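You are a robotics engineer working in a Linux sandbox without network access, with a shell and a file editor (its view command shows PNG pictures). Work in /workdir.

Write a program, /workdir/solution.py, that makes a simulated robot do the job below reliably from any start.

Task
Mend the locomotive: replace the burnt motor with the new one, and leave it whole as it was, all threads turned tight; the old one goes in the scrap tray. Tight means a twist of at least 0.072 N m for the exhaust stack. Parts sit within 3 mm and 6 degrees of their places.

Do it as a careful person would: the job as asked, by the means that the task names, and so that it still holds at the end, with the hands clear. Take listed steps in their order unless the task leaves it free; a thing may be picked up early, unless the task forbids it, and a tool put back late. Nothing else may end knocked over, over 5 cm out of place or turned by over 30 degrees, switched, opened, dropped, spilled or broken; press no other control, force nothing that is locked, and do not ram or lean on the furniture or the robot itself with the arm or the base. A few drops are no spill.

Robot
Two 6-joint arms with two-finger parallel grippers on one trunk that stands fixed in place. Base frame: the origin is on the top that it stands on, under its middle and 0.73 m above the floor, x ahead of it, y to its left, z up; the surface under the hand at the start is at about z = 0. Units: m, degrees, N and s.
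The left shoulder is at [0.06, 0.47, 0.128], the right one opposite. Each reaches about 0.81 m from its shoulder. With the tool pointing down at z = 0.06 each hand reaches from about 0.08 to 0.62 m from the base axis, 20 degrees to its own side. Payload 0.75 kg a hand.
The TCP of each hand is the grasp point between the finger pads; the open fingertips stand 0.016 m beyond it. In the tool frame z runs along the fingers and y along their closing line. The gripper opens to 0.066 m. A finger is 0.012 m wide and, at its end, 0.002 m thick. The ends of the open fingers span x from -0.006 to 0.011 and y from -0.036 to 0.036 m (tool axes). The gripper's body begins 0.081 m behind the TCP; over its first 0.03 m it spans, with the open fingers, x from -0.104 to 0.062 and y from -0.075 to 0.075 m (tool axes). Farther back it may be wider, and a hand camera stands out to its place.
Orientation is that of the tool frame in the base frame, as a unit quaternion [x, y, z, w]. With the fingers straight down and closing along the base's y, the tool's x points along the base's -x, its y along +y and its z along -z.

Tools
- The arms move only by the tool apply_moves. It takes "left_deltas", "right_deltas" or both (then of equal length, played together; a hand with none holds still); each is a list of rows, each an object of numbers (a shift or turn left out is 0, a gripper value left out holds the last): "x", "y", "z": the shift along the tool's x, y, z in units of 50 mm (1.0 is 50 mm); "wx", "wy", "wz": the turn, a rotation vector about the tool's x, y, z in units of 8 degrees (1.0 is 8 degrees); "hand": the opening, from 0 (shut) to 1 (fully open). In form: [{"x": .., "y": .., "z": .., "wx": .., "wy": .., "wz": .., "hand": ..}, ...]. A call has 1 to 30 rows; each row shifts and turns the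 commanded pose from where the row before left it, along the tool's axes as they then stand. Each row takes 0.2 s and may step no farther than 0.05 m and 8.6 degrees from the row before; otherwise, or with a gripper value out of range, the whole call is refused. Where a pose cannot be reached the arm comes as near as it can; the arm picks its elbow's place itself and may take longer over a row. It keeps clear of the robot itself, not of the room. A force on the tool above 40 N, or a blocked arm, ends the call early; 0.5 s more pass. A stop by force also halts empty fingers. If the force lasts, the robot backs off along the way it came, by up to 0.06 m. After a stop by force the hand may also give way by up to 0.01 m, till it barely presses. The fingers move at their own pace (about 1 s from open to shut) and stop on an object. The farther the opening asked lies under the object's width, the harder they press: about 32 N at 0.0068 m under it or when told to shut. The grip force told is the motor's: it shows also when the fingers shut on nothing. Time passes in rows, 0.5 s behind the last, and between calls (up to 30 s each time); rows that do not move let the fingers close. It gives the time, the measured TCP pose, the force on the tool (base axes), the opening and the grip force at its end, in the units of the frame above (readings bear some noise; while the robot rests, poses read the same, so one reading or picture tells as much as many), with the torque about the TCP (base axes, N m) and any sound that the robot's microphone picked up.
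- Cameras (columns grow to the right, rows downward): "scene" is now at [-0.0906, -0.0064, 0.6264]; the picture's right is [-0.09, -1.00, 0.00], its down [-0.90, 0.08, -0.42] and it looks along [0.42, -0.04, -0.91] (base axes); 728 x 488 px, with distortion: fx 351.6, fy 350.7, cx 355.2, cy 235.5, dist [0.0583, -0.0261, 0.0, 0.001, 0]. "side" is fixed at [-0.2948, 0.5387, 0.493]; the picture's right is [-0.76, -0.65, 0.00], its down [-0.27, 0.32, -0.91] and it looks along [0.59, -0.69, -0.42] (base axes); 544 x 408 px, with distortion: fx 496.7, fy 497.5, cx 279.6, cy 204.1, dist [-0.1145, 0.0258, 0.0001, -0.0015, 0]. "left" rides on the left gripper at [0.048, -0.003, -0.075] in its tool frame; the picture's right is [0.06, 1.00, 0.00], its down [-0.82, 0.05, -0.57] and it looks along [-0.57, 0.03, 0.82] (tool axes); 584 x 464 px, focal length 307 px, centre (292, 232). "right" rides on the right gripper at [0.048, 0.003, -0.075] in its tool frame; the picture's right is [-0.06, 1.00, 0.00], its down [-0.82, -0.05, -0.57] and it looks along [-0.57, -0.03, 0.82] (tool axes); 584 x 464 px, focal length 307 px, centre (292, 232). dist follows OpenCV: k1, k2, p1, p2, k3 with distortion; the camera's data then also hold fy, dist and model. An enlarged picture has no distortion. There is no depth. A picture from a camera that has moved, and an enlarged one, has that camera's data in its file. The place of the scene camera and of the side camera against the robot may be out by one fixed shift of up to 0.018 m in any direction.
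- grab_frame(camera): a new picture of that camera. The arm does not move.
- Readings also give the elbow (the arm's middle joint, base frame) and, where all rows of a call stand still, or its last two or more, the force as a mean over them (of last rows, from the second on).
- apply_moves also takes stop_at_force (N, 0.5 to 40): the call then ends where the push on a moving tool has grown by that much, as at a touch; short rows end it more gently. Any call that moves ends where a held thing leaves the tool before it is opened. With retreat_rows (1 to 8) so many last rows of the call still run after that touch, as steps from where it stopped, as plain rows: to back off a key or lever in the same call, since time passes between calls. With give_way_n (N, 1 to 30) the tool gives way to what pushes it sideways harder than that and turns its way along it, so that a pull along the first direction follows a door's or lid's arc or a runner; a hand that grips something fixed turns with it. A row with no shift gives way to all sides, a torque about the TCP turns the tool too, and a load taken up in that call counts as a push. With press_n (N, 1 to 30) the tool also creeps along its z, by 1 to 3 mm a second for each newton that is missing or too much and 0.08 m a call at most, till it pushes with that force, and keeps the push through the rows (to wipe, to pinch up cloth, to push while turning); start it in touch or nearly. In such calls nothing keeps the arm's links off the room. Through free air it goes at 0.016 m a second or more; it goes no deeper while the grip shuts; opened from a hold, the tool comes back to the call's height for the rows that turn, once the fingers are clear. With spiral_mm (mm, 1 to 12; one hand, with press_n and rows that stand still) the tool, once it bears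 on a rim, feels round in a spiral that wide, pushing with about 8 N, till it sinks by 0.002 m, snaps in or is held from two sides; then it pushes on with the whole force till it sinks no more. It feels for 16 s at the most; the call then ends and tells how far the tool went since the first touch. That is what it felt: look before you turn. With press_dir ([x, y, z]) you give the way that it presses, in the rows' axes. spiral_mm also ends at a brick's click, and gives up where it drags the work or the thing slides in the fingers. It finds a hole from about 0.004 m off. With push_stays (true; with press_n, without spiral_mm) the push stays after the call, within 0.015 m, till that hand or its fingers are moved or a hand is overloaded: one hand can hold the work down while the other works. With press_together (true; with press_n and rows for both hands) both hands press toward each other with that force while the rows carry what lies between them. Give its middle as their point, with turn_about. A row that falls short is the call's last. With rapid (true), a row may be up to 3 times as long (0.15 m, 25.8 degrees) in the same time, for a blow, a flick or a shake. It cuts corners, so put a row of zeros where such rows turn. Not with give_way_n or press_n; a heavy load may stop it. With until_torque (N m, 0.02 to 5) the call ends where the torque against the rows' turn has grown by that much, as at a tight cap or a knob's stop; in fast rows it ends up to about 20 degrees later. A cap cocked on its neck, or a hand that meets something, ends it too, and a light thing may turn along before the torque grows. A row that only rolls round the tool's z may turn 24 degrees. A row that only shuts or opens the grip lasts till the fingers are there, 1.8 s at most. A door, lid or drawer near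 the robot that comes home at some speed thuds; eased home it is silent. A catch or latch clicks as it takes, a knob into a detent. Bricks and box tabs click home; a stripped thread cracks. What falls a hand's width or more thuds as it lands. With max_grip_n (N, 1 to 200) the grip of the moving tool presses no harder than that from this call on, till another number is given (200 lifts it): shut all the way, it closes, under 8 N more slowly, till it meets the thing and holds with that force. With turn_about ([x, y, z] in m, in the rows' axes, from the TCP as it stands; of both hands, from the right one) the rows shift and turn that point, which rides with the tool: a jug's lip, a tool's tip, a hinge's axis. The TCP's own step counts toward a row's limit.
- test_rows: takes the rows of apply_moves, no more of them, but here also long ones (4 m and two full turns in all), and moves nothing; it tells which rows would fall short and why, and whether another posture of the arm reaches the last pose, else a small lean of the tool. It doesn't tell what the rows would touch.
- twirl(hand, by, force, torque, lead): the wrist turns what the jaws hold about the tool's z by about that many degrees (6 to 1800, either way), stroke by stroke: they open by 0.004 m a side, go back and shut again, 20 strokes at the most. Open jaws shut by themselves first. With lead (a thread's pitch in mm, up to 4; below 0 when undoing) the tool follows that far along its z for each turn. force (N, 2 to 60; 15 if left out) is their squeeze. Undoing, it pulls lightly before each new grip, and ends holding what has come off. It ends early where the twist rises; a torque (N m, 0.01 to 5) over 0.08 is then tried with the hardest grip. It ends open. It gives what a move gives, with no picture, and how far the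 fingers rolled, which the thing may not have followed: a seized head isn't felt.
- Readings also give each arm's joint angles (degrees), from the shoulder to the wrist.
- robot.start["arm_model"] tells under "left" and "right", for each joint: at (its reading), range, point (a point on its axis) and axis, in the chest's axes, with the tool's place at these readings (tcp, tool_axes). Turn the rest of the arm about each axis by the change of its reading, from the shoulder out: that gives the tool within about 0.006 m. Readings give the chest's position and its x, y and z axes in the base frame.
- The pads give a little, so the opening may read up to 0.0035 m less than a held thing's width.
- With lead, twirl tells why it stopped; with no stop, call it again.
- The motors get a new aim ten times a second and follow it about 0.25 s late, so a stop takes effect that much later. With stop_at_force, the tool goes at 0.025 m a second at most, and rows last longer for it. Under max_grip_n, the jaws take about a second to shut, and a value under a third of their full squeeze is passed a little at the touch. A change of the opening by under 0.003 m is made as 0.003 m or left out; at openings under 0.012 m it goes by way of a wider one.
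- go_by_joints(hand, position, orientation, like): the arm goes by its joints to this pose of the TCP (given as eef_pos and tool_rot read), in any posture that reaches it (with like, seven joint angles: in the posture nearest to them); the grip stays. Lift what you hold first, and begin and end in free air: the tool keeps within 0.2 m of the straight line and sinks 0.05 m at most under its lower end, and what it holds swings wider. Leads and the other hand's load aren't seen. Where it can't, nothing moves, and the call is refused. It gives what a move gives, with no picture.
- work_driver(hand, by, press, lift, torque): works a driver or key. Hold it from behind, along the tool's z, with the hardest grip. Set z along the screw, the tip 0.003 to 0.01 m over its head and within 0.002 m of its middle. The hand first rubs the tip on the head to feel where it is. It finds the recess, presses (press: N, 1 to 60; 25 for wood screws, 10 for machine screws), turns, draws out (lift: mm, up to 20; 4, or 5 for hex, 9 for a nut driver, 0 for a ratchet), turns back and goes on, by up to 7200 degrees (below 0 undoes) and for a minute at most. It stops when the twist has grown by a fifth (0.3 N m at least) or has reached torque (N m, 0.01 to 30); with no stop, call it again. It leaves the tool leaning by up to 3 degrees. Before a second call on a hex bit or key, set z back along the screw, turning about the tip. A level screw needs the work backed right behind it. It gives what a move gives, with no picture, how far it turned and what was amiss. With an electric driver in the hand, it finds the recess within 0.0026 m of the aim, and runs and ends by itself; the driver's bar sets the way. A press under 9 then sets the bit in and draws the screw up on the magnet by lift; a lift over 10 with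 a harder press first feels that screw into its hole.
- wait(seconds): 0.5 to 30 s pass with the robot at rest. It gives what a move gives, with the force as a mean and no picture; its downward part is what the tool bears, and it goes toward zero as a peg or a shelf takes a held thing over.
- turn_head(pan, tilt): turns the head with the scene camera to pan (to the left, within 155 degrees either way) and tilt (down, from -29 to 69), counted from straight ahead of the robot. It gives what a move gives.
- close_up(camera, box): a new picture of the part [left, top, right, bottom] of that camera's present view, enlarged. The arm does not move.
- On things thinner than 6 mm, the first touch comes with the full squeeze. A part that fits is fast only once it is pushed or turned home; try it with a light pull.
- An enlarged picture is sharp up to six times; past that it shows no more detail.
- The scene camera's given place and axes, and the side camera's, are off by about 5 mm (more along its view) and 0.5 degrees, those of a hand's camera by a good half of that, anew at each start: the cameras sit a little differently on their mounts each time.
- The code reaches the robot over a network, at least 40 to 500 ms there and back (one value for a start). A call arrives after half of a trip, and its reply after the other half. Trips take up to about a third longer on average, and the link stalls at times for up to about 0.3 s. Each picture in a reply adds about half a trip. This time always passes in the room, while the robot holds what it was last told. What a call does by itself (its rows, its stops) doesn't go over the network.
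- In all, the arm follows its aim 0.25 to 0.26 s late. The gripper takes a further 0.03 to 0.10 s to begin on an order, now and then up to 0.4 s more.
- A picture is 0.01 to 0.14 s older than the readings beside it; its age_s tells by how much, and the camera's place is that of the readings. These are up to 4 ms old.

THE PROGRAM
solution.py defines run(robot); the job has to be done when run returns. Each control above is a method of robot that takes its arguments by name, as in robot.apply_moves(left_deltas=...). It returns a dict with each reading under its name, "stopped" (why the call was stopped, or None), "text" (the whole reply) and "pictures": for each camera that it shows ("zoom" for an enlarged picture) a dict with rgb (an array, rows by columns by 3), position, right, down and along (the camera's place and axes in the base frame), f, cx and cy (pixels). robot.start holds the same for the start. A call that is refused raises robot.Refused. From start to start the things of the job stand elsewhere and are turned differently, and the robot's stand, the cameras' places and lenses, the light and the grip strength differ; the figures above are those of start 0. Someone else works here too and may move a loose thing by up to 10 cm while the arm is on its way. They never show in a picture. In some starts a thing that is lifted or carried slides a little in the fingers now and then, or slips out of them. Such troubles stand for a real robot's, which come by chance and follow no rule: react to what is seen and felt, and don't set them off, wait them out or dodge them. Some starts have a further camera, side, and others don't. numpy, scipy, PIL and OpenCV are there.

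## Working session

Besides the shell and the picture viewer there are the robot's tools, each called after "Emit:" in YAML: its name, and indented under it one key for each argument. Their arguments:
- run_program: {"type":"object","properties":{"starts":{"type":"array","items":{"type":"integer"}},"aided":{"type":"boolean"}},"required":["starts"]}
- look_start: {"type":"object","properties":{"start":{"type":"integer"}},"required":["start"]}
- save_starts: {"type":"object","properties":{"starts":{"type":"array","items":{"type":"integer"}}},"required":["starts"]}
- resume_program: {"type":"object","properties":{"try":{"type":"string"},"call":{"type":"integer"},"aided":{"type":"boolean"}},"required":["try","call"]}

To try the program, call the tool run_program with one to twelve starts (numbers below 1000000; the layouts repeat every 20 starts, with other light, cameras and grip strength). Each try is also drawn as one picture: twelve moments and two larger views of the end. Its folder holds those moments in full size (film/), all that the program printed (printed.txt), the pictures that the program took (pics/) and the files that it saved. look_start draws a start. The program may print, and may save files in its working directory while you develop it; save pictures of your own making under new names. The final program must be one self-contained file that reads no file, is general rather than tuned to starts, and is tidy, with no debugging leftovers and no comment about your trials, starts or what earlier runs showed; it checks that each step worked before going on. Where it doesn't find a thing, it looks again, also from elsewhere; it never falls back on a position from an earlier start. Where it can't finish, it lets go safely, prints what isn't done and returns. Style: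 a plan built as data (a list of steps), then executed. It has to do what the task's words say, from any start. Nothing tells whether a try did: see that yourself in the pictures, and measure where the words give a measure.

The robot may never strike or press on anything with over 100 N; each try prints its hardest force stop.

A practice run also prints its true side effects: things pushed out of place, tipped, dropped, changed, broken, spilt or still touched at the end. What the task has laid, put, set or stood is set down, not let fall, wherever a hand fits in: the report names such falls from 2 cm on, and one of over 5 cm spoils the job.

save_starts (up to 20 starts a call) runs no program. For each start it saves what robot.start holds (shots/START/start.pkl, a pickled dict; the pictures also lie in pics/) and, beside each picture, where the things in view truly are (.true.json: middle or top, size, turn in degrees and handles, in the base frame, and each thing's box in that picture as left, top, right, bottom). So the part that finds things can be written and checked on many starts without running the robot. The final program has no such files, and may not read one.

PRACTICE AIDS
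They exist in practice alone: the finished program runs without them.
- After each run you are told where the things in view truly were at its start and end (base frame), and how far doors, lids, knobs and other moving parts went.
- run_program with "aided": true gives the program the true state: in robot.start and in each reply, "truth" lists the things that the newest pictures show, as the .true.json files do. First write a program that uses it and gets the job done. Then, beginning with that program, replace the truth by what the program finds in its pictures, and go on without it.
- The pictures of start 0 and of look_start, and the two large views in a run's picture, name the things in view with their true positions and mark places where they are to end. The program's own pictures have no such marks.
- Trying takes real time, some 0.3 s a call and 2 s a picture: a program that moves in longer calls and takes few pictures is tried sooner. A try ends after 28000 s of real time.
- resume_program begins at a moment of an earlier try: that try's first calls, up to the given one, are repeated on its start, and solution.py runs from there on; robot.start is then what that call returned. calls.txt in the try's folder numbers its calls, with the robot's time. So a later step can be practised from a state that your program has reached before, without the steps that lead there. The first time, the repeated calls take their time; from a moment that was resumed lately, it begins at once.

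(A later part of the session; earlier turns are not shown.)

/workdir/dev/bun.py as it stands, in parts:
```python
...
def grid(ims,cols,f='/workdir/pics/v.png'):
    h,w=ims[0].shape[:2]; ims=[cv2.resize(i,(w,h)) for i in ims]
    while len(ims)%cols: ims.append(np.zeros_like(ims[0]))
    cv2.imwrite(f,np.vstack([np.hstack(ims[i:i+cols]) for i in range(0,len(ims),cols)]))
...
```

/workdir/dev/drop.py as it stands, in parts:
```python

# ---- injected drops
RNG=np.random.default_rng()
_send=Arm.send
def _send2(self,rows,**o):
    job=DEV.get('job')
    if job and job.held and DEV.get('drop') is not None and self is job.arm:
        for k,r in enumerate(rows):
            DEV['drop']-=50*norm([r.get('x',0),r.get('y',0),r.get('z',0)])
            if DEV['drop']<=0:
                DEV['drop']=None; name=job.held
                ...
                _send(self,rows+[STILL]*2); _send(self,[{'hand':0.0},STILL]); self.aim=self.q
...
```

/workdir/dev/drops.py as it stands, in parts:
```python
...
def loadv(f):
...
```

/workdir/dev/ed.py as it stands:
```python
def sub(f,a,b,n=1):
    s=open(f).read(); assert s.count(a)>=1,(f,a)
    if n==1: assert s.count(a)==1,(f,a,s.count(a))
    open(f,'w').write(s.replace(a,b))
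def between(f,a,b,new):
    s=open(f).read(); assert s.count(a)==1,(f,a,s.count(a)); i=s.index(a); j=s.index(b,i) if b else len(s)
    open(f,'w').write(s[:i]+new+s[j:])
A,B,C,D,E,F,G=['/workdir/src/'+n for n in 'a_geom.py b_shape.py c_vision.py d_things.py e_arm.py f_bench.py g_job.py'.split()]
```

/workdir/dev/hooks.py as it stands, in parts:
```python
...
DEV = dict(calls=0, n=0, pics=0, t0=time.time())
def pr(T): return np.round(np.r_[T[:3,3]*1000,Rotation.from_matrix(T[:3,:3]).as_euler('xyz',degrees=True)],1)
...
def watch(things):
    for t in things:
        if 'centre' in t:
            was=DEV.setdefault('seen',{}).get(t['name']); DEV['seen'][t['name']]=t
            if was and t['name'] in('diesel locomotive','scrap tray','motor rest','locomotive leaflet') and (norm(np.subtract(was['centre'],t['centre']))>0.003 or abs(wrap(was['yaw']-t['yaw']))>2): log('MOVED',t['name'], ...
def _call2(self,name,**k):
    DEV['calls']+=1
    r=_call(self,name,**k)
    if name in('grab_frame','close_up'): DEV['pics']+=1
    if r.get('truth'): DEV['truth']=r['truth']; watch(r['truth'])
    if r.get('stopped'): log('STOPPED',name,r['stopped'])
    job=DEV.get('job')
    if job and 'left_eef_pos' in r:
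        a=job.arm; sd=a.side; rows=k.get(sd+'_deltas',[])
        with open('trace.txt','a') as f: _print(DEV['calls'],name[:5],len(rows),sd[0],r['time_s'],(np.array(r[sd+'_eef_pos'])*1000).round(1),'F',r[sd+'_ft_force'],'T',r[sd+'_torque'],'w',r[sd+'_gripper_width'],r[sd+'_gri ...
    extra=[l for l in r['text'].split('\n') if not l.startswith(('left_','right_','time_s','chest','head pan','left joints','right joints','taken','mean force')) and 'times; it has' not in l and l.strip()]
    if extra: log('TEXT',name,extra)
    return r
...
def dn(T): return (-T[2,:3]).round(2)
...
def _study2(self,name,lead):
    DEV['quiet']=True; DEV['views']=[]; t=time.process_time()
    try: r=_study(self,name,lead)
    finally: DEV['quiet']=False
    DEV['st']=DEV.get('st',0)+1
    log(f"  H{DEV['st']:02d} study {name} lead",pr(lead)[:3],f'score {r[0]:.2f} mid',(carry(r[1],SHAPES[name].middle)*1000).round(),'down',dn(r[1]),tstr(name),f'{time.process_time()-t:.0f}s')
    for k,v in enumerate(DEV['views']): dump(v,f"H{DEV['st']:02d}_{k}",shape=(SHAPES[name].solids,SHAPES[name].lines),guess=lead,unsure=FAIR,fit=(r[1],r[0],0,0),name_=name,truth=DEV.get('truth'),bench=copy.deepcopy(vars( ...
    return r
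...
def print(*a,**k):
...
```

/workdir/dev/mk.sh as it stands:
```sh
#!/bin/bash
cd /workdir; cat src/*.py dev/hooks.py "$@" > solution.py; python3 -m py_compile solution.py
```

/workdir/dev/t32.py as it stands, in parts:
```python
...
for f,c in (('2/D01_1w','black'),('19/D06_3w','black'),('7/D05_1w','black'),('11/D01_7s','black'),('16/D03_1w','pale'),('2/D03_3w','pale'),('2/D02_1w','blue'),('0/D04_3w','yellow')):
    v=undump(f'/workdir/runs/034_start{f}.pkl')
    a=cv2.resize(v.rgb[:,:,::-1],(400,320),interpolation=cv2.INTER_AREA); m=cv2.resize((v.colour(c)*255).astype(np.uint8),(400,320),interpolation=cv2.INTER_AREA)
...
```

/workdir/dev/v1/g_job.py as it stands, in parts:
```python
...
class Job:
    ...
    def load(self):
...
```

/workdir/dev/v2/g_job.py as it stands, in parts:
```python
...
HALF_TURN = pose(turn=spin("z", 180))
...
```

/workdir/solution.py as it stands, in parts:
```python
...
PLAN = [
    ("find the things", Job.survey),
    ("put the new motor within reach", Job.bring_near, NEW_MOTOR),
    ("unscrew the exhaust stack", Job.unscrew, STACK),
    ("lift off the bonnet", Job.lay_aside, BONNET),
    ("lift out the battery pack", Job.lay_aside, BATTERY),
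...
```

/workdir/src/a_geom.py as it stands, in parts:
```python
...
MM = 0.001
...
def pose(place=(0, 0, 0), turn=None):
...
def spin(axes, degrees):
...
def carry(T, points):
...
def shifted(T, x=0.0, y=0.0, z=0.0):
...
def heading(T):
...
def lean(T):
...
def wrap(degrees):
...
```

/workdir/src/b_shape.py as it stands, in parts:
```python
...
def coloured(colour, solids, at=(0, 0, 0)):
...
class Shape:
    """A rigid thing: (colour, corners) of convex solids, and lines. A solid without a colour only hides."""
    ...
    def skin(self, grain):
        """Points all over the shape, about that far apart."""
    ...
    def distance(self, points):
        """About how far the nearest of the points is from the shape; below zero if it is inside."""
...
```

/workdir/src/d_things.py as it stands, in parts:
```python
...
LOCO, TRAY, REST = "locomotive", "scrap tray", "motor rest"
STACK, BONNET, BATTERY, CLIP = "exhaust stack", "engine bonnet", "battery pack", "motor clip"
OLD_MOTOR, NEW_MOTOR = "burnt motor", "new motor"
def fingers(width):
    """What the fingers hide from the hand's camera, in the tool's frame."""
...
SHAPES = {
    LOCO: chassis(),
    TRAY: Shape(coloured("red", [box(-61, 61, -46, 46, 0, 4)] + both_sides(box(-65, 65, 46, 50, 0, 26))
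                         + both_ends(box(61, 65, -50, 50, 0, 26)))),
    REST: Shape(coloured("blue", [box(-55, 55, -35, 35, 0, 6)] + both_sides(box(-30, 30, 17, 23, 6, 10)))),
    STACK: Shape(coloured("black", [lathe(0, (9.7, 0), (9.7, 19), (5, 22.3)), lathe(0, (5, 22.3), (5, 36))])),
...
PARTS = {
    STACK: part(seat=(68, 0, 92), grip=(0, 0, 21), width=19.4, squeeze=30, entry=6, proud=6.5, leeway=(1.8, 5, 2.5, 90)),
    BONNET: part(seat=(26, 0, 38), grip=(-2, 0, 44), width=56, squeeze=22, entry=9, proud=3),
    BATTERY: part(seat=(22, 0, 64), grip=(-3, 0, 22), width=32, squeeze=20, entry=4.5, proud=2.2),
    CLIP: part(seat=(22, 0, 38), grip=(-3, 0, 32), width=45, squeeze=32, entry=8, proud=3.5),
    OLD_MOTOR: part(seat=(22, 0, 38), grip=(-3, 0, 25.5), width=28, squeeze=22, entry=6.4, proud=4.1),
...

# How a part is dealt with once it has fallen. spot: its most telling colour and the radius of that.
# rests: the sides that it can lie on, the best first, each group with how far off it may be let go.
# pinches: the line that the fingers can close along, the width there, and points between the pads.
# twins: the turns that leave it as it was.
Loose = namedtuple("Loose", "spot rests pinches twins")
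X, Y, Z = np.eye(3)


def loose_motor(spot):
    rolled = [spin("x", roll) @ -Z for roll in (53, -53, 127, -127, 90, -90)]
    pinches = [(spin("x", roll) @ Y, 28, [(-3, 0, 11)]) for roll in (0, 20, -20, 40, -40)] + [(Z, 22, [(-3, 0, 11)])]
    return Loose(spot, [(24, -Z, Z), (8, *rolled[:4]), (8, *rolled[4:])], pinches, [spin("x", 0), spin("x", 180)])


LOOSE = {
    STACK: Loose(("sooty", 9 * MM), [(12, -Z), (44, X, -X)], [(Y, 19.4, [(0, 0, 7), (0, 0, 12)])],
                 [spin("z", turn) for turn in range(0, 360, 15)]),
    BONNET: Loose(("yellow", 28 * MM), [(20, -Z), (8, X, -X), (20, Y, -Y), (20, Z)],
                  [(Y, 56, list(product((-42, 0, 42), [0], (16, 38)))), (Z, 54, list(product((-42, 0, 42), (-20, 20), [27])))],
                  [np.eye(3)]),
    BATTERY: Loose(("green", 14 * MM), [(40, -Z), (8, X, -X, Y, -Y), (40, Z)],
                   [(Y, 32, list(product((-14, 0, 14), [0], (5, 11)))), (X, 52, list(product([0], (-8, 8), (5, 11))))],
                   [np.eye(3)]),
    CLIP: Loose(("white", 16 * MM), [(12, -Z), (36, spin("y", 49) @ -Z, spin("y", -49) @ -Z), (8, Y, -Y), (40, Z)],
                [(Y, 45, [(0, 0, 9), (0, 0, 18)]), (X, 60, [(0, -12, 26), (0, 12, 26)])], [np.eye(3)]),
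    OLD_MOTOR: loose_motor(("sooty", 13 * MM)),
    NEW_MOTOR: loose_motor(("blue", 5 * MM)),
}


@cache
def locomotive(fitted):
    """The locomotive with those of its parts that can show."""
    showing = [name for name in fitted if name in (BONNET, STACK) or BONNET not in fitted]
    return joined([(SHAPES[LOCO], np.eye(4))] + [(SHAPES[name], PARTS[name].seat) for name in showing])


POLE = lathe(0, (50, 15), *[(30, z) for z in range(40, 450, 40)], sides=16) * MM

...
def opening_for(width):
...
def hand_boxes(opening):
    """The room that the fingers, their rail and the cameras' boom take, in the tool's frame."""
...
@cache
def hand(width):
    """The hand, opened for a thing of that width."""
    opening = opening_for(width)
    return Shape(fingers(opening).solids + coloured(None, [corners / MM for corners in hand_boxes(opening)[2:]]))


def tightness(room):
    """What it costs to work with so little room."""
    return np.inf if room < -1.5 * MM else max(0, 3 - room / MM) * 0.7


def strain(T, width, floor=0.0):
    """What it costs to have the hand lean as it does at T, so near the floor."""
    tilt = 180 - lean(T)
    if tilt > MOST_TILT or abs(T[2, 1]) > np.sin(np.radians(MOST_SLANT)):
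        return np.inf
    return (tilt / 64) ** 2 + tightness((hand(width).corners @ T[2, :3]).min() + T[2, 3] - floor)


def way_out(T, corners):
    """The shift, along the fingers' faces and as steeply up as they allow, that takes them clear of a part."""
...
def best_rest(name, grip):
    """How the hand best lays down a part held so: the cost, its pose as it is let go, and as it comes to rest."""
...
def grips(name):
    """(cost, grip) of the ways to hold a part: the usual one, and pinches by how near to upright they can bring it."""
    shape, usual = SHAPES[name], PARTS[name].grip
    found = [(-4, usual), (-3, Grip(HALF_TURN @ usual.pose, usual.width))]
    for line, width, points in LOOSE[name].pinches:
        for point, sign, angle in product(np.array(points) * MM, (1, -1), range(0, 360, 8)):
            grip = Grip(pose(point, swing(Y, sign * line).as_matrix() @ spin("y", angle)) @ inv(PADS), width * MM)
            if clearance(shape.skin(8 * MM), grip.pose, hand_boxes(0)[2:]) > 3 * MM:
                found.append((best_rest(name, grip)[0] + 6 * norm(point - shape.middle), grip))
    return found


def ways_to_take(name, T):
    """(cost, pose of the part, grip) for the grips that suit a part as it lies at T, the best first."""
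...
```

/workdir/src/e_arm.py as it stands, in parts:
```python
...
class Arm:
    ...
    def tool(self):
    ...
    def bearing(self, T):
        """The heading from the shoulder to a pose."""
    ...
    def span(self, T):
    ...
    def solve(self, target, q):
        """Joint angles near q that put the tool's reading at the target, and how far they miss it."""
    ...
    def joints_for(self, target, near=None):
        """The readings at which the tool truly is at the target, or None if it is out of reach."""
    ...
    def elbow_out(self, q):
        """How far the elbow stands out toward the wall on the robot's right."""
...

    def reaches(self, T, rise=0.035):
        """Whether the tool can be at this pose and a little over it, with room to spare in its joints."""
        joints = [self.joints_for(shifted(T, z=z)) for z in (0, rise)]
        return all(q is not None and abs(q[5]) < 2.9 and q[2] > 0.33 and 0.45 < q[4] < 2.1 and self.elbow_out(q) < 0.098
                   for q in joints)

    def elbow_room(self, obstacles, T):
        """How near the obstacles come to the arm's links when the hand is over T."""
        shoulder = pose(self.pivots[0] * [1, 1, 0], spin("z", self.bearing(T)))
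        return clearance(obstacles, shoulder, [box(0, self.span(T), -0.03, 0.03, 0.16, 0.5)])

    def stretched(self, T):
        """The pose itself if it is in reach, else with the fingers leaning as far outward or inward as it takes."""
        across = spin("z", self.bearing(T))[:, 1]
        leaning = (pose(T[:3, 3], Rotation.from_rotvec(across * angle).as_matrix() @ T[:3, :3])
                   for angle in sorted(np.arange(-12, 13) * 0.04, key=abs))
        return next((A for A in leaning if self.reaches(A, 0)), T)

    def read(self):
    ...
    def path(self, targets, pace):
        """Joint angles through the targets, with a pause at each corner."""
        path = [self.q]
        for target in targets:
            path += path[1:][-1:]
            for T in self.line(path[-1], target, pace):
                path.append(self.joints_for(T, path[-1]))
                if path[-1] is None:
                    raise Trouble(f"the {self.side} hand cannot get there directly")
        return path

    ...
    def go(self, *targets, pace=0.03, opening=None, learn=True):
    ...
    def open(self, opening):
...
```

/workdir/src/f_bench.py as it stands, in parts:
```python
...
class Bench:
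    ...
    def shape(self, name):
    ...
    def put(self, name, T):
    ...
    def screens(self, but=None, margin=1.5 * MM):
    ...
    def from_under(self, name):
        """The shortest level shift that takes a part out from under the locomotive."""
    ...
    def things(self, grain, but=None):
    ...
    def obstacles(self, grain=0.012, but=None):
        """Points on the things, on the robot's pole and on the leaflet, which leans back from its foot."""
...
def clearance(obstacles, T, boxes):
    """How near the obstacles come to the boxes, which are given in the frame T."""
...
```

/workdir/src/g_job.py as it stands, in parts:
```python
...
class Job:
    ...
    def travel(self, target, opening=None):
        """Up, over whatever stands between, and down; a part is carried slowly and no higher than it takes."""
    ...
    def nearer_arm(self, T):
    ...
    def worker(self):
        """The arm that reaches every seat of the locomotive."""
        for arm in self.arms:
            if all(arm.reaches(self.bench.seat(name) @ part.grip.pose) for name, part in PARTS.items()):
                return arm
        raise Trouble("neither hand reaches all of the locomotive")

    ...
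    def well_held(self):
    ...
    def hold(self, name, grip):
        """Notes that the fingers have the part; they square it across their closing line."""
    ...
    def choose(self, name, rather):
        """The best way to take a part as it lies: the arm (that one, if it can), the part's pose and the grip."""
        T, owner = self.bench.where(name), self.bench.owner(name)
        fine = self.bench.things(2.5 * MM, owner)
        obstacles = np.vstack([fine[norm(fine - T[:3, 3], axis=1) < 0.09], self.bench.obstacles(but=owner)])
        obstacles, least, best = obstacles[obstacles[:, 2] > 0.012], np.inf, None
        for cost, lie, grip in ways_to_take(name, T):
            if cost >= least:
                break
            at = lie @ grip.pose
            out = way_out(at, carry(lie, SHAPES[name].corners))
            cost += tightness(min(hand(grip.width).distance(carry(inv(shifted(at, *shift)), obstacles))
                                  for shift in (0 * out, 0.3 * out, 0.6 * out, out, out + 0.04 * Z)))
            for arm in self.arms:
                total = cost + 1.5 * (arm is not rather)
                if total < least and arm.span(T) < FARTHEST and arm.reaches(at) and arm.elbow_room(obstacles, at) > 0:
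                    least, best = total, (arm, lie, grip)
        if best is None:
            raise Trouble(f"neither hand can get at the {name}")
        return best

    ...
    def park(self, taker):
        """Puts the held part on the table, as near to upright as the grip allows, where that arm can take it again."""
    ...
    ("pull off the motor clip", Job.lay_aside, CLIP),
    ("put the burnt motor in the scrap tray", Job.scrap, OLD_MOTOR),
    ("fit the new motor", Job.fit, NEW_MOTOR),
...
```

```bash
cd /workdir/dev; cat > fake.py <<'E'
from drops import *
def fakejob(start):
    class R:
        class Refused(Exception): pass
    r=R(); r.start=pickle.load(open(f'/workdir/shots/{start}/start.pkl','rb'))
    return Job(r)
E
cat > t43.py <<'E'
from fake import *
import sys
DEV['stdout']=True
res={**pickle.load(open('/tmp/st0.pkl','rb')),**pickle.load(open('/tmp/st1.pkl','rb'))}
def log(*a): pass
for i,c in enumerate(sorted(res)):
    if i%2!=int(sys.argv[1]): continue
    v=loadv(c+'_1w.pkl'); name=v.name; job=fakejob(c.split('start')[1].split('/')[0]); job.bench=v.bench; shape=SHAPES[name]
    job.bench.put(name,res[c]); out=[]; t=time.process_time()
    try:
        for k in range(5):
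            arm,lie,grip=job.choose(name,job.arms[0]); job.arm=arm; job.bench.put(name,lie)
            at=lie@grip.pose; aside=job.bench.from_under(name)
            q=arm.joints_for(shifted(at,z=0.15) if arm.joints_for(shifted(at,z=0.15)) is not None else at)
            arm.link.reading=dict(arm.link.reading); arm.link.reading[arm.side+'_gripper_width']=0.066
            arm.go=lambda *T,pace=0.03,opening=None,learn=True,arm=arm: setattr(arm,'q',arm.path(T,pace)[-1])
            job.held=None; job.travel(shifted(at,*way_out(at,carry(lie,shape.corners)))); arm.go(at,pace=0.005)
            job.hold(name,grip); arm.link.reading[arm.side+'_gripper_width']=grip.width
            out.append(f"{arm.side[0]}{180-lean(at):.0f}"+(f"/aside{norm(aside)*1000:.0f}" if aside.any() else ''))
            arm.go(arm.stretched(shifted(at,*aside+0.031*Z)))
            if job.well_held() and arm is job.arms[0]: out.append('OK'); break
            arm.lower=lambda m:None
            def rel(job=job): 
                n,job.held=job.held,None; job.bench.put(n,shifted(job.arm.tool@job.in_hand,z=-0.009))
            job.release=rel
            job.park(job.arms[0]); out.append(f"put{180-lean(arm.tool):.0f}>{lean(job.bench.at[name]):.0f}")
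    except Trouble as e: out.append(str(e))
    print(c[23:],name.split()[-1],round(lean(res[c])),*out,f'{time.process_time()-t:.0f}s',flush=True)
E
sed -i 's/^def log(\*a): pass/import lib; lib.log=lambda *a:None/' t43.py
(timeout 570 python3 t43.py 0 > /tmp/a0.txt 2>&1 &) ; timeout 570 python3 t43.py 1 > /tmp/a1.txt 2>&1; sleep 10; cat /tmp/a0.txt /tmp/a1.txt
```

```text
0/D01 motor 1 r1 put0>0 r0 OK 4s
0/D03 pack 0 r0 OK 2s
11/D01 motor 112 neither hand can get at the burnt motor 0s
11/D03 clip 179 r16 put16>180 r56 put47>49 r49 put0>0 r0 OK 4s
11/D05 bonnet 90 r44 put46>90 r46 put44>0 r0 OK 2s
16/D01 motor 179 r1 OK 0s
16/D03 clip 179 neither hand can get at the motor clip 1s
16/D05 bonnet 180 r32/aside16 put58>90 r46 put44>0 r0 OK 1s
19/D02 motor 1 r1 OK 1s
19/D04 pack 0 r4/aside1 put4>0 r0 OK 1s
19/D06 stack 91 r39/aside9 put40>0 r0 OK 3s
2/D02 motor 128 r28 put24>180 r0 OK 3s
2/D04 pack 90 r46 put40>0 r0 OK 1s
7/D02 motor 179 neither hand can get at the new motor 1s
7/D04 bonnet 83 r41 put50>90 r46 put44>0 r0 OK 2s
8/D01 motor 128 l15 put21>180 r0 OK 1s
0/D02 clip 142 r18 put34>90 r46 put44>0 r0 OK 5s
0/D04 bonnet 145 neither hand can get at the engine bonnet 2s
11/D02 motor 179 neither hand can get at the new motor 1s
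11/D04 pack 1 neither hand can get at the battery pack 3s
11/D06 stack 0 r12/aside2 put12>0 r0 OK 2s
16/D02 motor 65 neither hand can get at the new motor 1s
16/D04 pack 0 r20 put20>0 r0 OK 1s
19/D01 motor 179 r21 put12>180 r0 OK 2s
19/D03 clip 178 r2 put0>180 r56 put47>49 r49 put0>0 r0 OK 2s
19/D05 bonnet 180 r32 put58>90 the right hand cannot reach that far 2s
2/D01 motor 54 r14 put16>0 r0 OK 2s
2/D03 clip 179 r1 put0>180 r56 put47>49 r49 put0>0 r0 OK 3s
7/D01 motor 178 neither hand can get at the burnt motor 1s
7/D03 pack 91 r1 put52>0 r0 OK 2s
7/D05 stack 82 r26 put18>90 r38 put52>0 r0 OK 6s
8/D02 bonnet 177 r37 put50>90 r46 put44>0 r0 OK 1s
```

```bash
cd /workdir/dev; python3 - <<'E_'
from ed import *
between(D,'def loose_motor(spot):','@cache\ndef locomotive','''def grid(xs, ys, zs):
    return list(product(xs, ys, zs))


def loose_motor(spot):
    rolled = [spin("x", roll) @ -Z for roll in (53, -53, 127, -127, 90, -90)]
    pinches = [(spin("x", roll) @ Y, 28, grid((-13, 0, 13), [0], [11])) for roll in (0, 20, -20, 40, -40)]
    rim = [(0, 12.5, 11), (0, -12.5, 11)] + grid([0], (-8, 0, 8), (1.8, 20.2))
    pinches += [(Z, 22, grid((-13, 0, 13), [0], [11])), (X, 40, rim)]
    return Loose(spot, [(24, -Z, Z), (8, *rolled[:4]), (8, *rolled[4:])], pinches, [np.eye(3), spin("x", 180)])


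LOOSE = {
    STACK: Loose(("sooty", 9 * MM), [(12, -Z), (44, X, -X)],
                 [(Y, 19.4, grid([0], [0], (6, 13))), (Y, 10, [(0, 0, 31)]), (Z, 36, [(0, 0, 18)])],
                 [spin("z", turn) for turn in range(0, 360, 15)]),
    BONNET: Loose(("yellow", 28 * MM), [(20, -Z), (8, X, -X), (20, Y, -Y), (20, Z)],
                  [(Y, 56, grid((-52, -26, 0, 26, 52), [0], (10, 44))), (Z, 54, grid((-52, -26, 0, 26, 52), (-21, 21), [27]))],
                  [np.eye(3)]),
    BATTERY: Loose(("green", 14 * MM), [(40, -Z), (8, X, -X, Y, -Y), (40, Z)],
                   [(Y, 32, grid((-19, 0, 19), [0], (5, 11))), (X, 52, grid([0], (-10, 0, 10), (5, 11))),
                    (Z, 16, grid((-18, 0, 18), (-8, 8), [8]))], [np.eye(3)]),
    CLIP: Loose(("white", 16 * MM), [(12, -Z), (36, spin("y", 49) @ -Z, spin("y", -49) @ -Z), (8, Y, -Y), (40, Z)],
                [(Y, 45, grid([0], [0], (9, 18)) + grid((-22, 22), [0], [24.5])), (X, 60, grid([0], (-15, 0, 15), [25])),
                 (X, 20, grid([0], (-20.4, 20.4), [8]))], [np.eye(3)]),
    OLD_MOTOR: loose_motor(("sooty", 13 * MM)),
    NEW_MOTOR: loose_motor(("blue", 5 * MM)),
}


''')
between(D,'@cache\ndef hand(width):','def tightness(','''@cache
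def hand(opening):
    return Shape(fingers(opening).solids + coloured(None, [corners / MM for corners in hand_boxes(opening)[2:]]))


''')
sub(D,"(hand(width).corners @ T[2, :3])","(hand(opening_for(width)).corners @ T[2, :3])")
sub(G,"hand(grip.width).distance","hand(opening_for(grip.width)).distance")
sub(D,'''            if clearance(shape.skin(8 * MM), grip.pose, hand_boxes(0)[2:]) > 3 * MM:
''','''            if hand(grip.width + 3 * MM).distance(carry(inv(grip.pose), shape.skin(3 * MM))) > 0.4 * MM:
''')
E_
python3 t40.py | cut -c1-150 | grep -v "^    \[.*cost -4"
(timeout 570 python3 t43.py 0 > /tmp/a0.txt 2>&1 &) ; timeout 570 python3 t43.py 1 > /tmp/a1.txt 2>&1; sleep 15; cat /tmp/a0.txt /tmp/a1.txt
```

```text
exhaust stack 330 0.6
    [1. 0. 0.] n=1082 cost 1.0 w19 pt [ 0.  0. 13.] pick d [-0.62 -0.    0.79] put d [ 0.79 -0.    0.62] rest [-0. -0. -1.] short 0 0.1s
    [-1. -0. -0.] n=1082 cost 1.0 w19 pt [ 0.  0. 13.] pick d [-0.62 -0.    0.79] put d [ 0.79 -0.    0.62] rest [-0. -0. -1.] short 0 0.1s
engine bonnet 1302 2.4
    [1. 0. 0.] n=364 cost 1.1 w56 pt [ 0.  0. 44.] pick d [-0.72 -0.    0.69] put d [ 0.69 -0.    0.72] rest [-0. -0. -1.] short 0 0.0s
    [-1. -0. -0.] n=378 cost 1.1 w56 pt [ 0.  0. 44.] pick d [ 0.72 -0.    0.69] put d [-0.69 -0.    0.72] rest [-0. -0. -1.] short 0 0.0s
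    [0. 1. 0.] n=235 cost 4.1 w54 pt [  0. -21.  27.] pick d [-0.69 -0.    0.72] put d [ 0.72 -0.    0.69] rest [-1. -0. -0.] short 0 0.0s
    [-0. -1. -0.] n=235 cost 4.1 w54 pt [ 0. 21. 27.] pick d [-0.69 -0.    0.72] put d [0.72 0.   0.69] rest [-1. -0. -0.] short 0 0.0s
    [0. 0. 1.] n=240 cost 4.1 w56 pt [ 0.  0. 10.] pick d [-0.74 -0.    0.67] put d [ 0.67 -0.    0.74] rest [ 1. -0. -0.] short 0 0.0s
battery pack 1622 3.1
    [1. 0. 0.] n=338 cost 1.0 w32 pt [ 0.  0. 11.] pick d [-0.72 -0.    0.69] put d [ 0.69 -0.    0.72] rest [-0. -0. -1.] short 0 0.0s
    [-1. -0. -0.] n=342 cost 1.0 w32 pt [ 0.  0. 11.] pick d [-0.72 -0.    0.69] put d [ 0.69 -0.    0.72] rest [-0. -0. -1.] short 0 0.0s
    [0. 1. 0.] n=322 cost 1.0 w52 pt [ 0.  0. 11.] pick d [0.72 0.   0.69] put d [-0.64 -0.    0.77] rest [ 0. -0. -1.] short 4 0.0s
    [-0. -1. -0.] n=322 cost 1.0 w52 pt [ 0.  0. 11.] pick d [ 0.72 -0.    0.69] put d [-0.64 -0.    0.77] rest [ 0.  0. -1.] short 4 0.0s
    [0. 0. 1.] n=276 cost 4.0 w32 pt [0. 0. 5.] pick d [0.74 0.   0.67] put d [-0.67  0.    0.74] rest [ 1. -0. -0.] short 0 0.0s
motor clip 742 1.5
    [-0.75  0.   -0.66] n=112 cost -2.4 w45 pt [-2.  0. 20.] pick d [ 0.75 -0.    0.66] put d [-0. -0.  1.] rest [-0. -0. -1.] short 0 0.0s
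    [ 0.75  0.   -0.66] n=112 cost -3.4 w45 pt [ 2. -0. 20.] pick d [ 0.75 -0.    0.66] put d [-0. -0.  1.] rest [-0. -0. -1.] short 0 0.0s
    [0. 1. 0.] n=109 cost 1.0 w60 pt [ 0.  0. 25.] pick d [0.72 0.   0.69] put d [-0.69 -0.    0.72] rest [-0. -0. -1.] short 0 0.0s
    [-0. -1. -0.] n=109 cost 1.0 w60 pt [ 0.  0. 25.] pick d [-0.72 -0.    0.69] put d [ 0.69 -0.    0.72] rest [-0. -0. -1.] short 0 0.0s
    [0. 0. 1.] n=240 cost 5.1 w45 pt [ 0.  0. 18.] pick d [ 0.83 -0.    0.56] put d [-0.73 -0.    0.68] rest [-0.75 -0.   -0.66] short 28 0.0s
    [1. 0. 0.] n=116 cost 1.0 w45 pt [ 0.  0. 18.] pick d [-0.72 -0.    0.69] put d [ 0.69 -0.    0.72] rest [-0. -0. -1.] short 0 0.0s
burnt motor 1880 2.5
    [ 0.   0.8 -0.6] n=313 cost 0.4 w40 pt [ 0. -8. 20.] pick d [0.42 0.   0.91] put d [-0.47 -0.    0.88] rest [-0. -0. -1.] short 0 0.0s
    [ 0.  -0.8 -0.6] n=313 cost 0.4 w40 pt [ 0. -8. 20.] pick d [-0.42 -0.    0.91] put d [ 0.47 -0.    0.88] rest [-0. -0. -1.] short 0 0.0s
    [0.  0.8 0.6] n=313 cost 0.4 w40 pt [ 0. -8.  2.] pick d [-0.48  0.    0.87] put d [0.41 0.   0.91] rest [-0. -0.  1.] short 0 0.0s
    [ 0.  -0.8  0.6] n=313 cost 0.4 w40 pt [ 0. -8.  2.] pick d [ 0.48 -0.    0.87] put d [-0.41  0.    0.91] rest [-0. -0.  1.] short 0 0.0s
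    [ 0.  1. -0.] n=330 cost 1.1 w40 pt [ 0. -8. 20.] pick d [0.72 0.   0.69] put d [-0.69 -0.    0.72] rest [-0. -0. -1.] short 0 0.0s
    [ 0. -1. -0.] n=328 cost 1.1 w40 pt [ 0.  8. 20.] pick d [-0.72 -0.    0.69] put d [ 0.69 -0.    0.72] rest [-0. -0. -1.] short 0 0.0s
    [ 0.    0.5  -0.87] n=491 cost -2.6 w28 pt [ 2. -0. 14.] pick d [-0.   -0.5   0.87] put d [-0. -0.  1.] rest [-0. -0. -1.] short 0 0.0s
    [ 0.    0.64 -0.77] n=460 cost 0.3 w40 pt [ 0. -8. 20.] pick d [-0.34  0.    0.94] put d [ 0.34 -0.    0.94] rest [-0. -0. -1.] short 0 0.0s
    [ 0.    0.93 -0.37] n=374 cost 0.7 w40 pt [ 0. -8. 20.] pick d [0.53 0.   0.85] put d [-0.59 -0.    0.81] rest [-0. -0. -1.] short 0 0.0s
    [ 0.    0.98 -0.17] n=317 cost 0.9 w40 pt [ 0. -8. 20.] pick d [0.69 0.   0.72] put d [-0.59 -0.    0.81] rest [-0. -0. -1.] short 0 0.0s
new motor 1880 2.5
    [ 0.   0.8 -0.6] n=313 cost 0.4 w40 pt [ 0. -8. 20.] pick d [0.42 0.   0.91] put d [-0.47 -0.    0.88] rest [-0. -0. -1.] short 0 0.0s
    [ 0.  -0.8 -0.6] n=313 cost 0.4 w40 pt [ 0. -8. 20.] pick d [-0.42 -0.    0.91] put d [ 0.47 -0.    0.88] rest [-0. -0. -1.] short 0 0.0s
    [0.  0.8 0.6] n=313 cost 0.4 w40 pt [ 0. -8.  2.] pick d [-0.48  0.    0.87] put d [0.41 0.   0.91] rest [-0. -0.  1.] short 0 0.0s
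    [ 0.  -0.8  0.6] n=313 cost 0.4 w40 pt [ 0. -8.  2.] pick d [ 0.48 -0.    0.87] put d [-0.41  0.    0.91] rest [-0. -0.  1.] short 0 0.0s
    [ 0.  1. -0.] n=330 cost 1.1 w40 pt [ 0. -8. 20.] pick d [0.72 0.   0.69] put d [-0.69 -0.    0.72] rest [-0. -0. -1.] short 0 0.0s
    [ 0. -1. -0.] n=328 cost 1.1 w40 pt [ 0.  8. 20.] pick d [-0.72 -0.    0.69] put d [ 0.69 -0.    0.72] rest [-0. -0. -1.] short 0 0.0s
    [ 0.    0.5  -0.87] n=491 cost -2.6 w28 pt [ 2. -0. 14.] pick d [-0.   -0.5   0.87] put d [-0. -0.  1.] rest [-0. -0. -1.] short 0 0.0s
    [ 0.    0.64 -0.77] n=460 cost 0.3 w40 pt [ 0. -8. 20.] pick d [-0.34  0.    0.94] put d [ 0.34 -0.    0.94] rest [-0. -0. -1.] short 0 0.0s
    [ 0.    0.93 -0.37] n=374 cost 0.7 w40 pt [ 0. -8. 20.] pick d [0.53 0.   0.85] put d [-0.59 -0.    0.81] rest [-0. -0. -1.] short 0 0.0s
    [ 0.    0.98 -0.17] n=317 cost 0.9 w40 pt [ 0. -8. 20.] pick d [0.69 0.   0.72] put d [-0.59 -0.    0.81] rest [-0. -0. -1.] short 0 0.0s
0/D01 motor 1 r1 put0>0 r0 OK 6s
0/D03 pack 0 r0 OK 3s
11/D01 motor 112 neither hand can get at the burnt motor 2s
11/D03 clip 179 r1 put0>180 r56 put47>49 r49 put0>0 r0 OK 4s
11/D05 bonnet 90 r44 put46>90 r46 put44>0 r0 OK 4s
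16/D01 motor 179 r1 OK 0s
16/D03 clip 179 r17/aside26 put16>180 r56 put47>49 r49 put0>0 r0 OK 3s
16/D05 bonnet 180 r32/aside16 put58>90 r46 put44>0 r0 OK 1s
19/D02 motor 1 r1 OK 3s
19/D04 pack 0 r4/aside1 put4>0 r0 OK 1s
19/D06 stack 91 r31/aside9 put48>0 r0 OK 2s
2/D02 motor 128 r28 put24>180 r0 OK 3s
2/D04 pack 90 r46 put44>0 r0 OK 1s
7/D02 motor 179 r1 put0>180 r0 OK 1s
7/D04 bonnet 83 r41 put50>90 r46 put44>0 r0 OK 2s
8/D01 motor 128 l20 put32>180 r0 OK 2s
0/D02 clip 142 r26 put26>90 r46 put44>0 r0 OK 5s
0/D04 bonnet 145 r36 put16>180 r48 put42>90 r46 put44>0 r0 OK 5s
11/D02 motor 179 r1/aside4 put0>180 r0 OK 4s
11/D04 pack 1 neither hand can get at the battery pack 5s
11/D06 stack 0 r4/aside2 put4>0 r0 OK 2s
16/D02 motor 65 r29/aside13 put36>0 r0 OK 2s
16/D04 pack 0 r12 put12>0 r0 OK 1s
19/D01 motor 179 r21 put12>180 r0 OK 5s
19/D03 clip 178 r48 put42>90 r46 put44>0 r0 OK 2s
19/D05 bonnet 180 r32 put58>90 the right hand cannot reach that far 2s
2/D01 motor 54 r26 put28>0 r0 OK 2s
2/D03 clip 179 r32 put54>90 r46 put44>0 r0 OK 2s
7/D01 motor 178 neither hand can get at the burnt motor 3s
7/D03 pack 91 r1 put52>0 r0 OK 2s
7/D05 stack 82 r9 put2>90 r38 put52>0 r0 OK 6s
8/D02 bonnet 177 r37 put50>90 r46 put44>0 r0 OK 1s
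```

```bash
cd /workdir/dev; cat > t44.py <<'E'
from fake import *
import sys
res={**pickle.load(open('/tmp/st0.pkl','rb')),**pickle.load(open('/tmp/st1.pkl','rb'))}
ims=[]
for key in ('11/D01','7/D01','11/D04'):
    c='/workdir/runs/034_start'+key
    v=loadv(c+'_1w.pkl'); name=v.name; job=fakejob(key.split('/')[0]); job.bench=b=v.bench; shape=SHAPES[name]; T=res[c]; b.put(name,T)
    ims.append(ov(v,[(shape,T)]+[(s,A) for s,A,_ in b.screens(name)],1.2))
    print(key,pr(inv(b.at[LOCO])@T),job.arms[0].span(T))
    fine=b.things(2.5*MM,name); ob=np.vstack([fine[norm(fine-T[:3,3],axis=1)<0.09],b.obstacles(but=name)]); ob=ob[ob[:,2]>0.012]
    out=[]
    for cost,lie,grip in ways_to_take(name,T):
        at=lie@grip.pose; o=way_out(at,carry(lie,shape.corners))
        r=[hand(opening_for(grip.width)).distance(carry(inv(shifted(at,*s)),ob)) for s in (0*o,0.3*o,0.6*o,o,o+0.04*Z)]
        out.append((min(r),cost,grip.width,dn(at),np.array(r)*1000,at))
    out.sort(key=lambda o:-o[0])
    for o in out[:5]: print('  ',round(o[0]*1000,1),round(o[1],1),o[2],o[3],o[4],job.arms[0].reaches(o[5]),round(job.arms[0].elbow_room(ob,o[5]),3))
grid(ims,3)
E
python3 t44.py
```

```text
11/D01 [ -62.3   63.5   19.4 -112.3   -0.3   -0.2] 0.6018177323548949
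   6.6 1.8 0.04 [ 0.21 -0.    0.98] [ 6.56  8.09 10.19 12.99 22.94] False 0.052
   6.6 2.7 0.04 [ 0.14 -0.    0.99] [ 6.56  6.99  8.41 10.31 19.67] False 0.053
   5.0 2.1 0.04 [ 0.28 -0.    0.96] [ 4.99 10.65 13.42 16.25 21.58] False 0.051
   3.7 1.7 0.04 [ 0.14 -0.    0.99] [ 3.69 10.38 16.25 16.25 27.5 ] False 0.052
   1.7 1.8 0.04 [ 0.21 -0.    0.98] [ 1.67 10.56 13.89 15.64 21.  ] False 0.051
7/D01 [ 26.8 -56.7  22.8 177.5  -0.4 -11.2] 0.42531366061067954
   -2.7 4.4 0.028 [0.61 0.3  0.73] [-2.7   0.81  4.27  2.86  2.86] True 0.069
   -2.7 4.3 0.028 [0.61 0.3  0.73] [-2.7   0.81  4.27  2.86  2.86] True 0.069
   -2.9 4.0 0.028 [-0.56 -0.3   0.77] [-2.85  1.08  4.58  2.86  2.86] True 0.069
   -2.9 4.0 0.028 [-0.56 -0.3   0.77] [-2.85  1.08  4.58  2.86  2.86] True 0.069
   -3.6 0.3 0.04 [0.3  0.   0.95] [-1.44 -1.37 -0.61 -3.55 -3.55] True 0.068
11/D04 [  83.8   85.3    1.     0.7    0.4 -177.1] 0.47842671434044326
   -3.5 0.1 0.032 [0.07 0.01 1.  ] [-3.51 -2.2   0.37  8.88 30.81] True 0.078
   -3.5 0.1 0.032 [-0.07  0.01  1.  ] [-3.53 -2.29  0.1  10.03 33.72] True 0.078
   -3.6 0.2 0.032 [ 0.2  -0.01  0.98] [-3.56 -2.35 -0.04 10.14 33.72] True 0.076
   -3.6 0.1 0.032 [ 0.07 -0.01  1.  ] [-3.57 -2.14 -0.08  9.14 24.92] True 0.087
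   -3.6 0.2 0.032 [ 0.2  -0.01  0.98] [-3.64 -2.16 -0.61  8.15 22.85] True 0.088
```

View /workdir/pics/v.png

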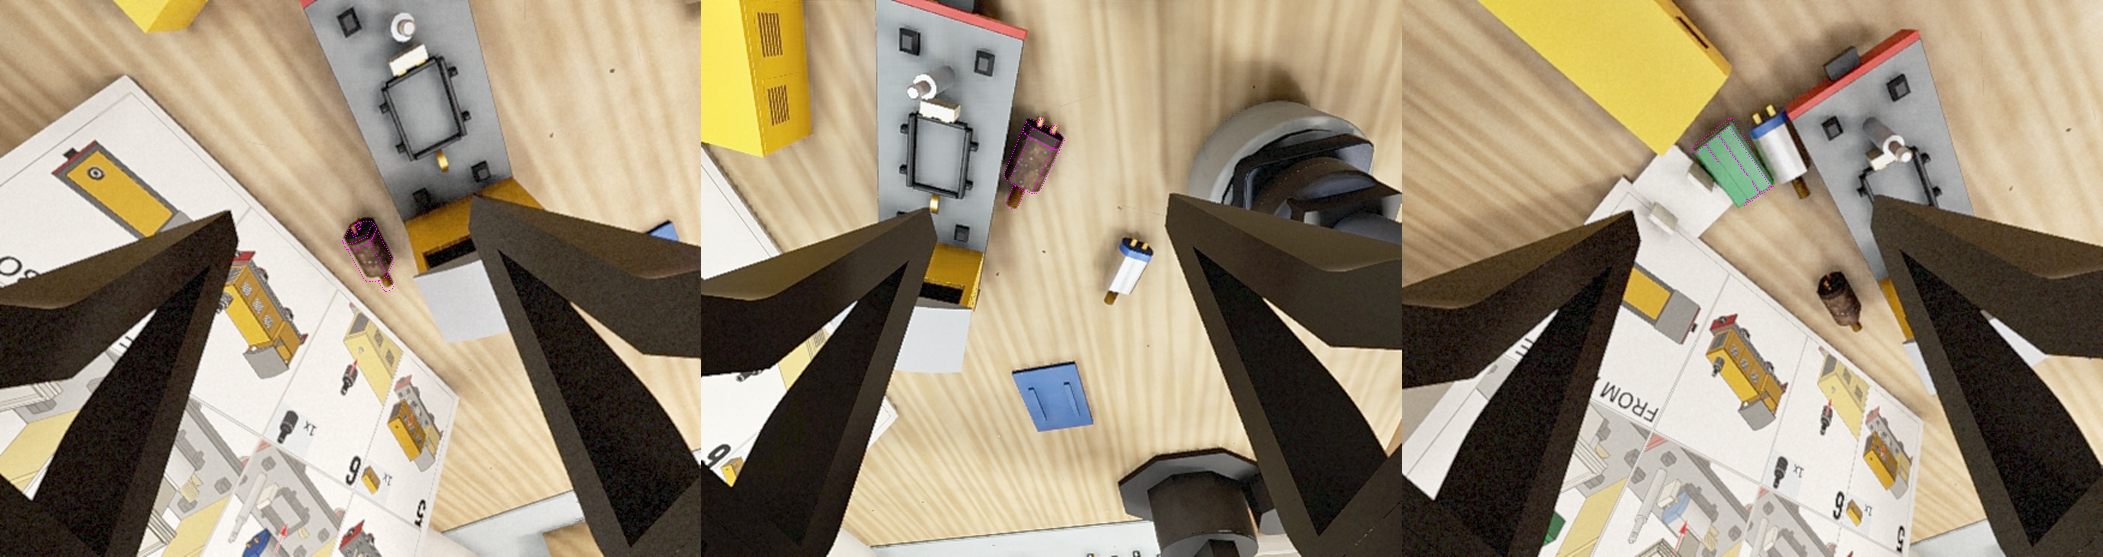

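```bash
cd /workdir/dev; python3 - <<'E_'
from ed import *
between(D,'# How a part is dealt','@cache\ndef locomotive','''# How a part is dealt with once it has fallen. spot: its most telling colour and the radius of that.
# rests: the sides that it can lie on, the best first, each group with how far off it may be let go.
# pinches: the line that the fingers close along, the width there, how doubtful that hold is, and
# points between the pads. twins: the turns that leave the part as it was.
Loose = namedtuple("Loose", "spot rests pinches twins", defaults=[[np.eye(3)]])
X, Y, Z = np.eye(3)


def lattice(xs, ys, zs):
    return list(product(xs, ys, zs))


def loose_motor(spot):
    can, rim = lattice((-13, 0, 13), [0], [11]), lattice([0], (-12.5, 12.5), [11]) + lattice([0], (-8, 0, 8), (1.8, 20.2))
    pinches = [(spin("x", roll) @ Y, 28, 0, can) for roll in (0, 20, -20, 40, -40)] + [(Z, 22, 0, can), (X, 40, 1.5, rim)]
    rolled = [spin("x", roll) @ -Z for roll in (53, -53, 127, -127)]
    return Loose(spot, [(24, -Z, Z), (8, *rolled), (8, Y, -Y)], pinches, [np.eye(3), spin("x", 180)])


LOOSE = {
    STACK: Loose(("sooty", 9 * MM), [(12, -Z), (44, X, -X)],
                 [(Y, 19.4, 0, [(0, 0, 6), (0, 0, 13)]), (Y, 10, 1, [(0, 0, 31)]), (Z, 36, 1, [(0, 0, 18)])],
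                 [spin("z", turn) for turn in range(0, 360, 15)]),
    BONNET: Loose(("yellow", 28 * MM), [(20, -Z), (8, X, -X), (20, Y, -Y), (20, Z)],
                  [(Y, 56, 0, lattice((-52, -26, 0, 26, 52), [0], (12, 42))),
                   (Z, 54, 0.3, lattice((-52, -26, 0, 26, 52), (-20, 20), [27]))]),
    BATTERY: Loose(("green", 14 * MM), [(40, -Z), (8, X, -X, Y, -Y), (40, Z)],
                   [(Y, 32, 0, lattice((-19, 0, 19), [0], (6, 10))), (X, 52, 0, lattice([0], (-10, 0, 10), (6, 10))),
                    (Z, 16, 0, lattice((-18, 0, 18), (-8, 8), [8]))]),
    CLIP: Loose(("white", 16 * MM), [(12, -Z), (36, spin("y", 49) @ -Z, spin("y", -49) @ -Z), (8, Y, -Y), (40, Z)],
                [(Y, 45, 0, [(0, 0, 9), (0, 0, 18)]), (Y, 45, 1.5, lattice((-22, 22), [0], [24.5])),
                 (X, 60, 0.8, lattice([0], (-15, 0, 15), [25])), (X, 20, 0.6, lattice([0], (-20.4, 20.4), [8]))]),
    OLD_MOTOR: loose_motor(("sooty", 13 * MM)),
    NEW_MOTOR: loose_motor(("blue", 5 * MM)),
}


''')
sub(D,"for line, width, points in LOOSE[name].pinches:","for line, width, doubt, points in LOOSE[name].pinches:")
sub(D,"best_rest(name, grip)[0] + 6 * norm(point - shape.middle), grip)","best_rest(name, grip)[0] + doubt + 6 * norm(point - shape.middle), grip)")
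between(D,'def tightness(room):','def strain(','''def tightness(room):
    """What it costs to work with so little room; light things and the soft arm give a little."""
    return np.inf if room < -4 * MM else 0.7 * max(0, 3 - room / MM) + 5 * max(0, -room / MM)


''')
E_
cat > t45.py <<'E'
exec(open('t43.py').read().replace("for i,c in enumerate(sorted(res)):","for i,c in enumerate([c for c in res if '19/D05' in c]):").replace("except Trouble as e: out.append(str(e))","except Trouble as e:\n        import traceback; tb=e.__traceback__\n        while tb.tb_next: tb=tb.tb_next\n        L=tb.tb_frame.f_locals; a=L['self']; print(pr(L['target']),a.span(L['target']),np.degrees(L['q']),dn(L['target'])); print(np.degrees(a.solve(L['target'],L['q'])[0]),a.solve(L['target'],L['q'])[1])"))
E
python3 t45.py 0
```

```text
[  83.7 -174.5  201.7  180.    58.  -120. ] 0.2964428479924521 [ 112.31  -13.25  158.36 -100.29   42.97  138.36] [ 0.85 -0.    0.53]
[112.3  -34.66 144.34 -64.15  48.18  88.41] 4.817841126047995e-09
19/D05 bonnet 180 r32 put58>90 6s
```

```bash
cd /workdir/dev; python3 - <<'E_'
from ed import *
between(E,'    def reaches(self, T, rise=0.035):','    def elbow_room(','''    def reaches(self, T):
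        """Whether the tool can be at this pose with room to spare in the joints."""
        q = self.joints_for(T)
        return q is not None and abs(q[5]) < 2.9 and q[2] > 0.33 and 0.45 < q[4] < 2.1 and self.elbow_out(q) < 0.098

    def gets_to(self, T):
        """Whether the tool can come down to this pose from above."""
        return self.reaches(T) and self.reaches(shifted(T, z=0.035)) and self.reaches(self.stretched(shifted(T, z=0.14)))

''')
sub(E,"if self.reaches(A, 0)), T)","if self.reaches(A)), T)")
sub(E,"np.arange(-12, 13) * 0.04","np.arange(-15, 16) * 0.04")
sub(E,'''                path.append(self.joints_for(T, path[-1]))
''','''                q = self.joints_for(T, path[-1])
                path.append(self.joints_for(self.stretched(T), path[-1]) if q is None else q)
''')
sub(G,"arm.reaches(","arm.gets_to(",9)
E_
grep -n "gets_to\|reaches" ../src/g_job.py | cut -c1-120
cat > t46.py <<'E'
from fake import *
import json
for s in range(20):
    job=fakejob(s); tr=json.load(open(glob.glob(f'/workdir/shots/{s}/**/*scene*.true.json',recursive=True)[0]))
    tr=tr if isinstance(tr,list) else tr.get('things',tr)
    T={t['name']:t for t in tr if 'centre' in t}
    def P(n): t=T[n]; return pose(np.array(t['centre'])*[1,1,0],spin('z',t['yaw']))
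    job.bench.at[LOCO]=P('diesel locomotive')
    try: w=job.worker().side
    except Trouble as e: w=str(e)
    if 'scrap tray' not in T: print(s,w); continue
    tray=P('scrap tray'); a=job.nearer_arm(tray)
    if abs(wrap(heading(tray)-a.bearing(tray)))<90: tray=tray@HALF_TURN
    over=tray@pose([0.007,0,0.004])@PARTS[OLD_MOTOR].grip.pose
    a=next((arm for arm in job.arms if arm.gets_to(over)),job.nearer_arm(over))
    print(s,w,'tray',a.side,[x.gets_to(over) for x in job.arms],round(a.span(over),3),round(a.bearing(over)),[(round(180-lean(a.stretched(shifted(over,z=z)))),a.reaches(a.stretched(shifted(over,z=z)))) for z in (0.009,0.045,0.1,0.17)])
E
python3 t46.py
```

```text
60:        """The arm that reaches every seat of the locomotive."""
62:            if all(arm.gets_to(self.bench.seat(name) @ part.grip.pose) for name, part in PARTS.items()):
64:        raise Trouble("neither hand reaches all of the locomotive")
300:                if total < least and arm.span(T) < FARTHEST and arm.gets_to(at) and arm.elbow_room(obstacles, at) > 
410:            yield float(all(arm.gets_to(T @ tool) for arm, tool in hands))
541:        self.fetch(name, next((arm for arm in self.arms if arm.gets_to(over)), self.nearer_arm(over)))
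0 right tray right [np.True_, False] 0.277 45 [(0, np.True_), (0, np.True_), (0, np.True_), (0, np.True_)]
1 right tray right [np.True_, False] 0.252 40 [(0, np.True_), (0, np.True_), (0, np.True_), (0, np.True_)]
2 right tray right [np.True_, False] 0.199 62 [(0, np.True_), (2, np.True_), (9, np.True_), (14, np.True_)]
3 right tray right [np.True_, False] 0.353 31 [(0, np.True_), (0, np.True_), (0, np.True_), (0, np.True_)]
4 right tray right [np.True_, False] 0.277 34 [(0, np.True_), (0, np.True_), (0, np.True_), (0, np.True_)]
5 right tray right [np.True_, False] 0.195 49 [(0, np.True_), (0, np.True_), (5, np.True_), (9, np.True_)]
6 right tray right [np.True_, False] 0.298 27 [(0, np.True_), (0, np.True_), (0, np.True_), (0, np.True_)]
7 right tray right [np.True_, False] 0.23 30 [(0, np.True_), (0, np.True_), (0, np.True_), (0, np.True_)]
8 right tray right [np.True_, False] 0.2 40 [(0, np.True_), (0, np.True_), (0, np.True_), (0, np.True_)]
9 right tray right [np.True_, False] 0.252 33 [(0, np.True_), (0, np.True_), (0, np.True_), (0, np.True_)]
10 right tray right [np.True_, False] 0.271 37 [(0, np.True_), (0, np.True_), (0, np.True_), (0, np.True_)]
11 right tray right [np.True_, False] 0.243 39 [(0, np.True_), (0, np.True_), (0, np.True_), (0, np.True_)]
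12 right tray right [np.True_, False] 0.284 35 [(0, np.True_), (0, np.True_), (0, np.True_), (0, np.True_)]
13 right tray right [np.True_, False] 0.284 25 [(0, np.True_), (0, np.True_), (0, np.True_), (0, np.True_)]
14 right tray right [np.True_, False] 0.306 38 [(0, np.True_), (0, np.True_), (0, np.True_), (0, np.True_)]
15 right tray right [np.True_, False] 0.277 36 [(0, np.True_), (0, np.True_), (0, np.True_), (0, np.True_)]
16 right tray right [np.True_, False] 0.205 42 [(0, np.True_), (0, np.True_), (0, np.True_), (2, np.True_)]
17 right tray right [np.True_, False] 0.316 21 [(0, np.True_), (0, np.True_), (0, np.True_), (0, np.True_)]
18 right tray right [np.True_, False] 0.307 23 [(0, np.True_), (0, np.True_), (0, np.True_), (0, np.True_)]
19 right tray right [np.True_, False] 0.269 30 [(0, np.True_), (0, np.True_), (0, np.True_), (0, np.True_)]
```

```bash
cd /workdir/dev; cat > inj.py <<'E'
_attempt=attempt
DEV['when']=sorted(RNG.choice([2,3,4,5,6,7,8,9,10,11],2,replace=False))
def attempt(job,title,*a):
    k=[e[0] for e in PLAN].index(title)
    if k in DEV['when']: DEV['drop']=RNG.uniform(12,300); log('WILL DROP after',round(DEV['drop']))
    return _attempt(job,title,*a)
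E
./mk.sh dev/drop.py dev/inj.py; cd ..; python3 -m pyflakes solution.py 2>/dev/null | head
```

```text
(no output)
```

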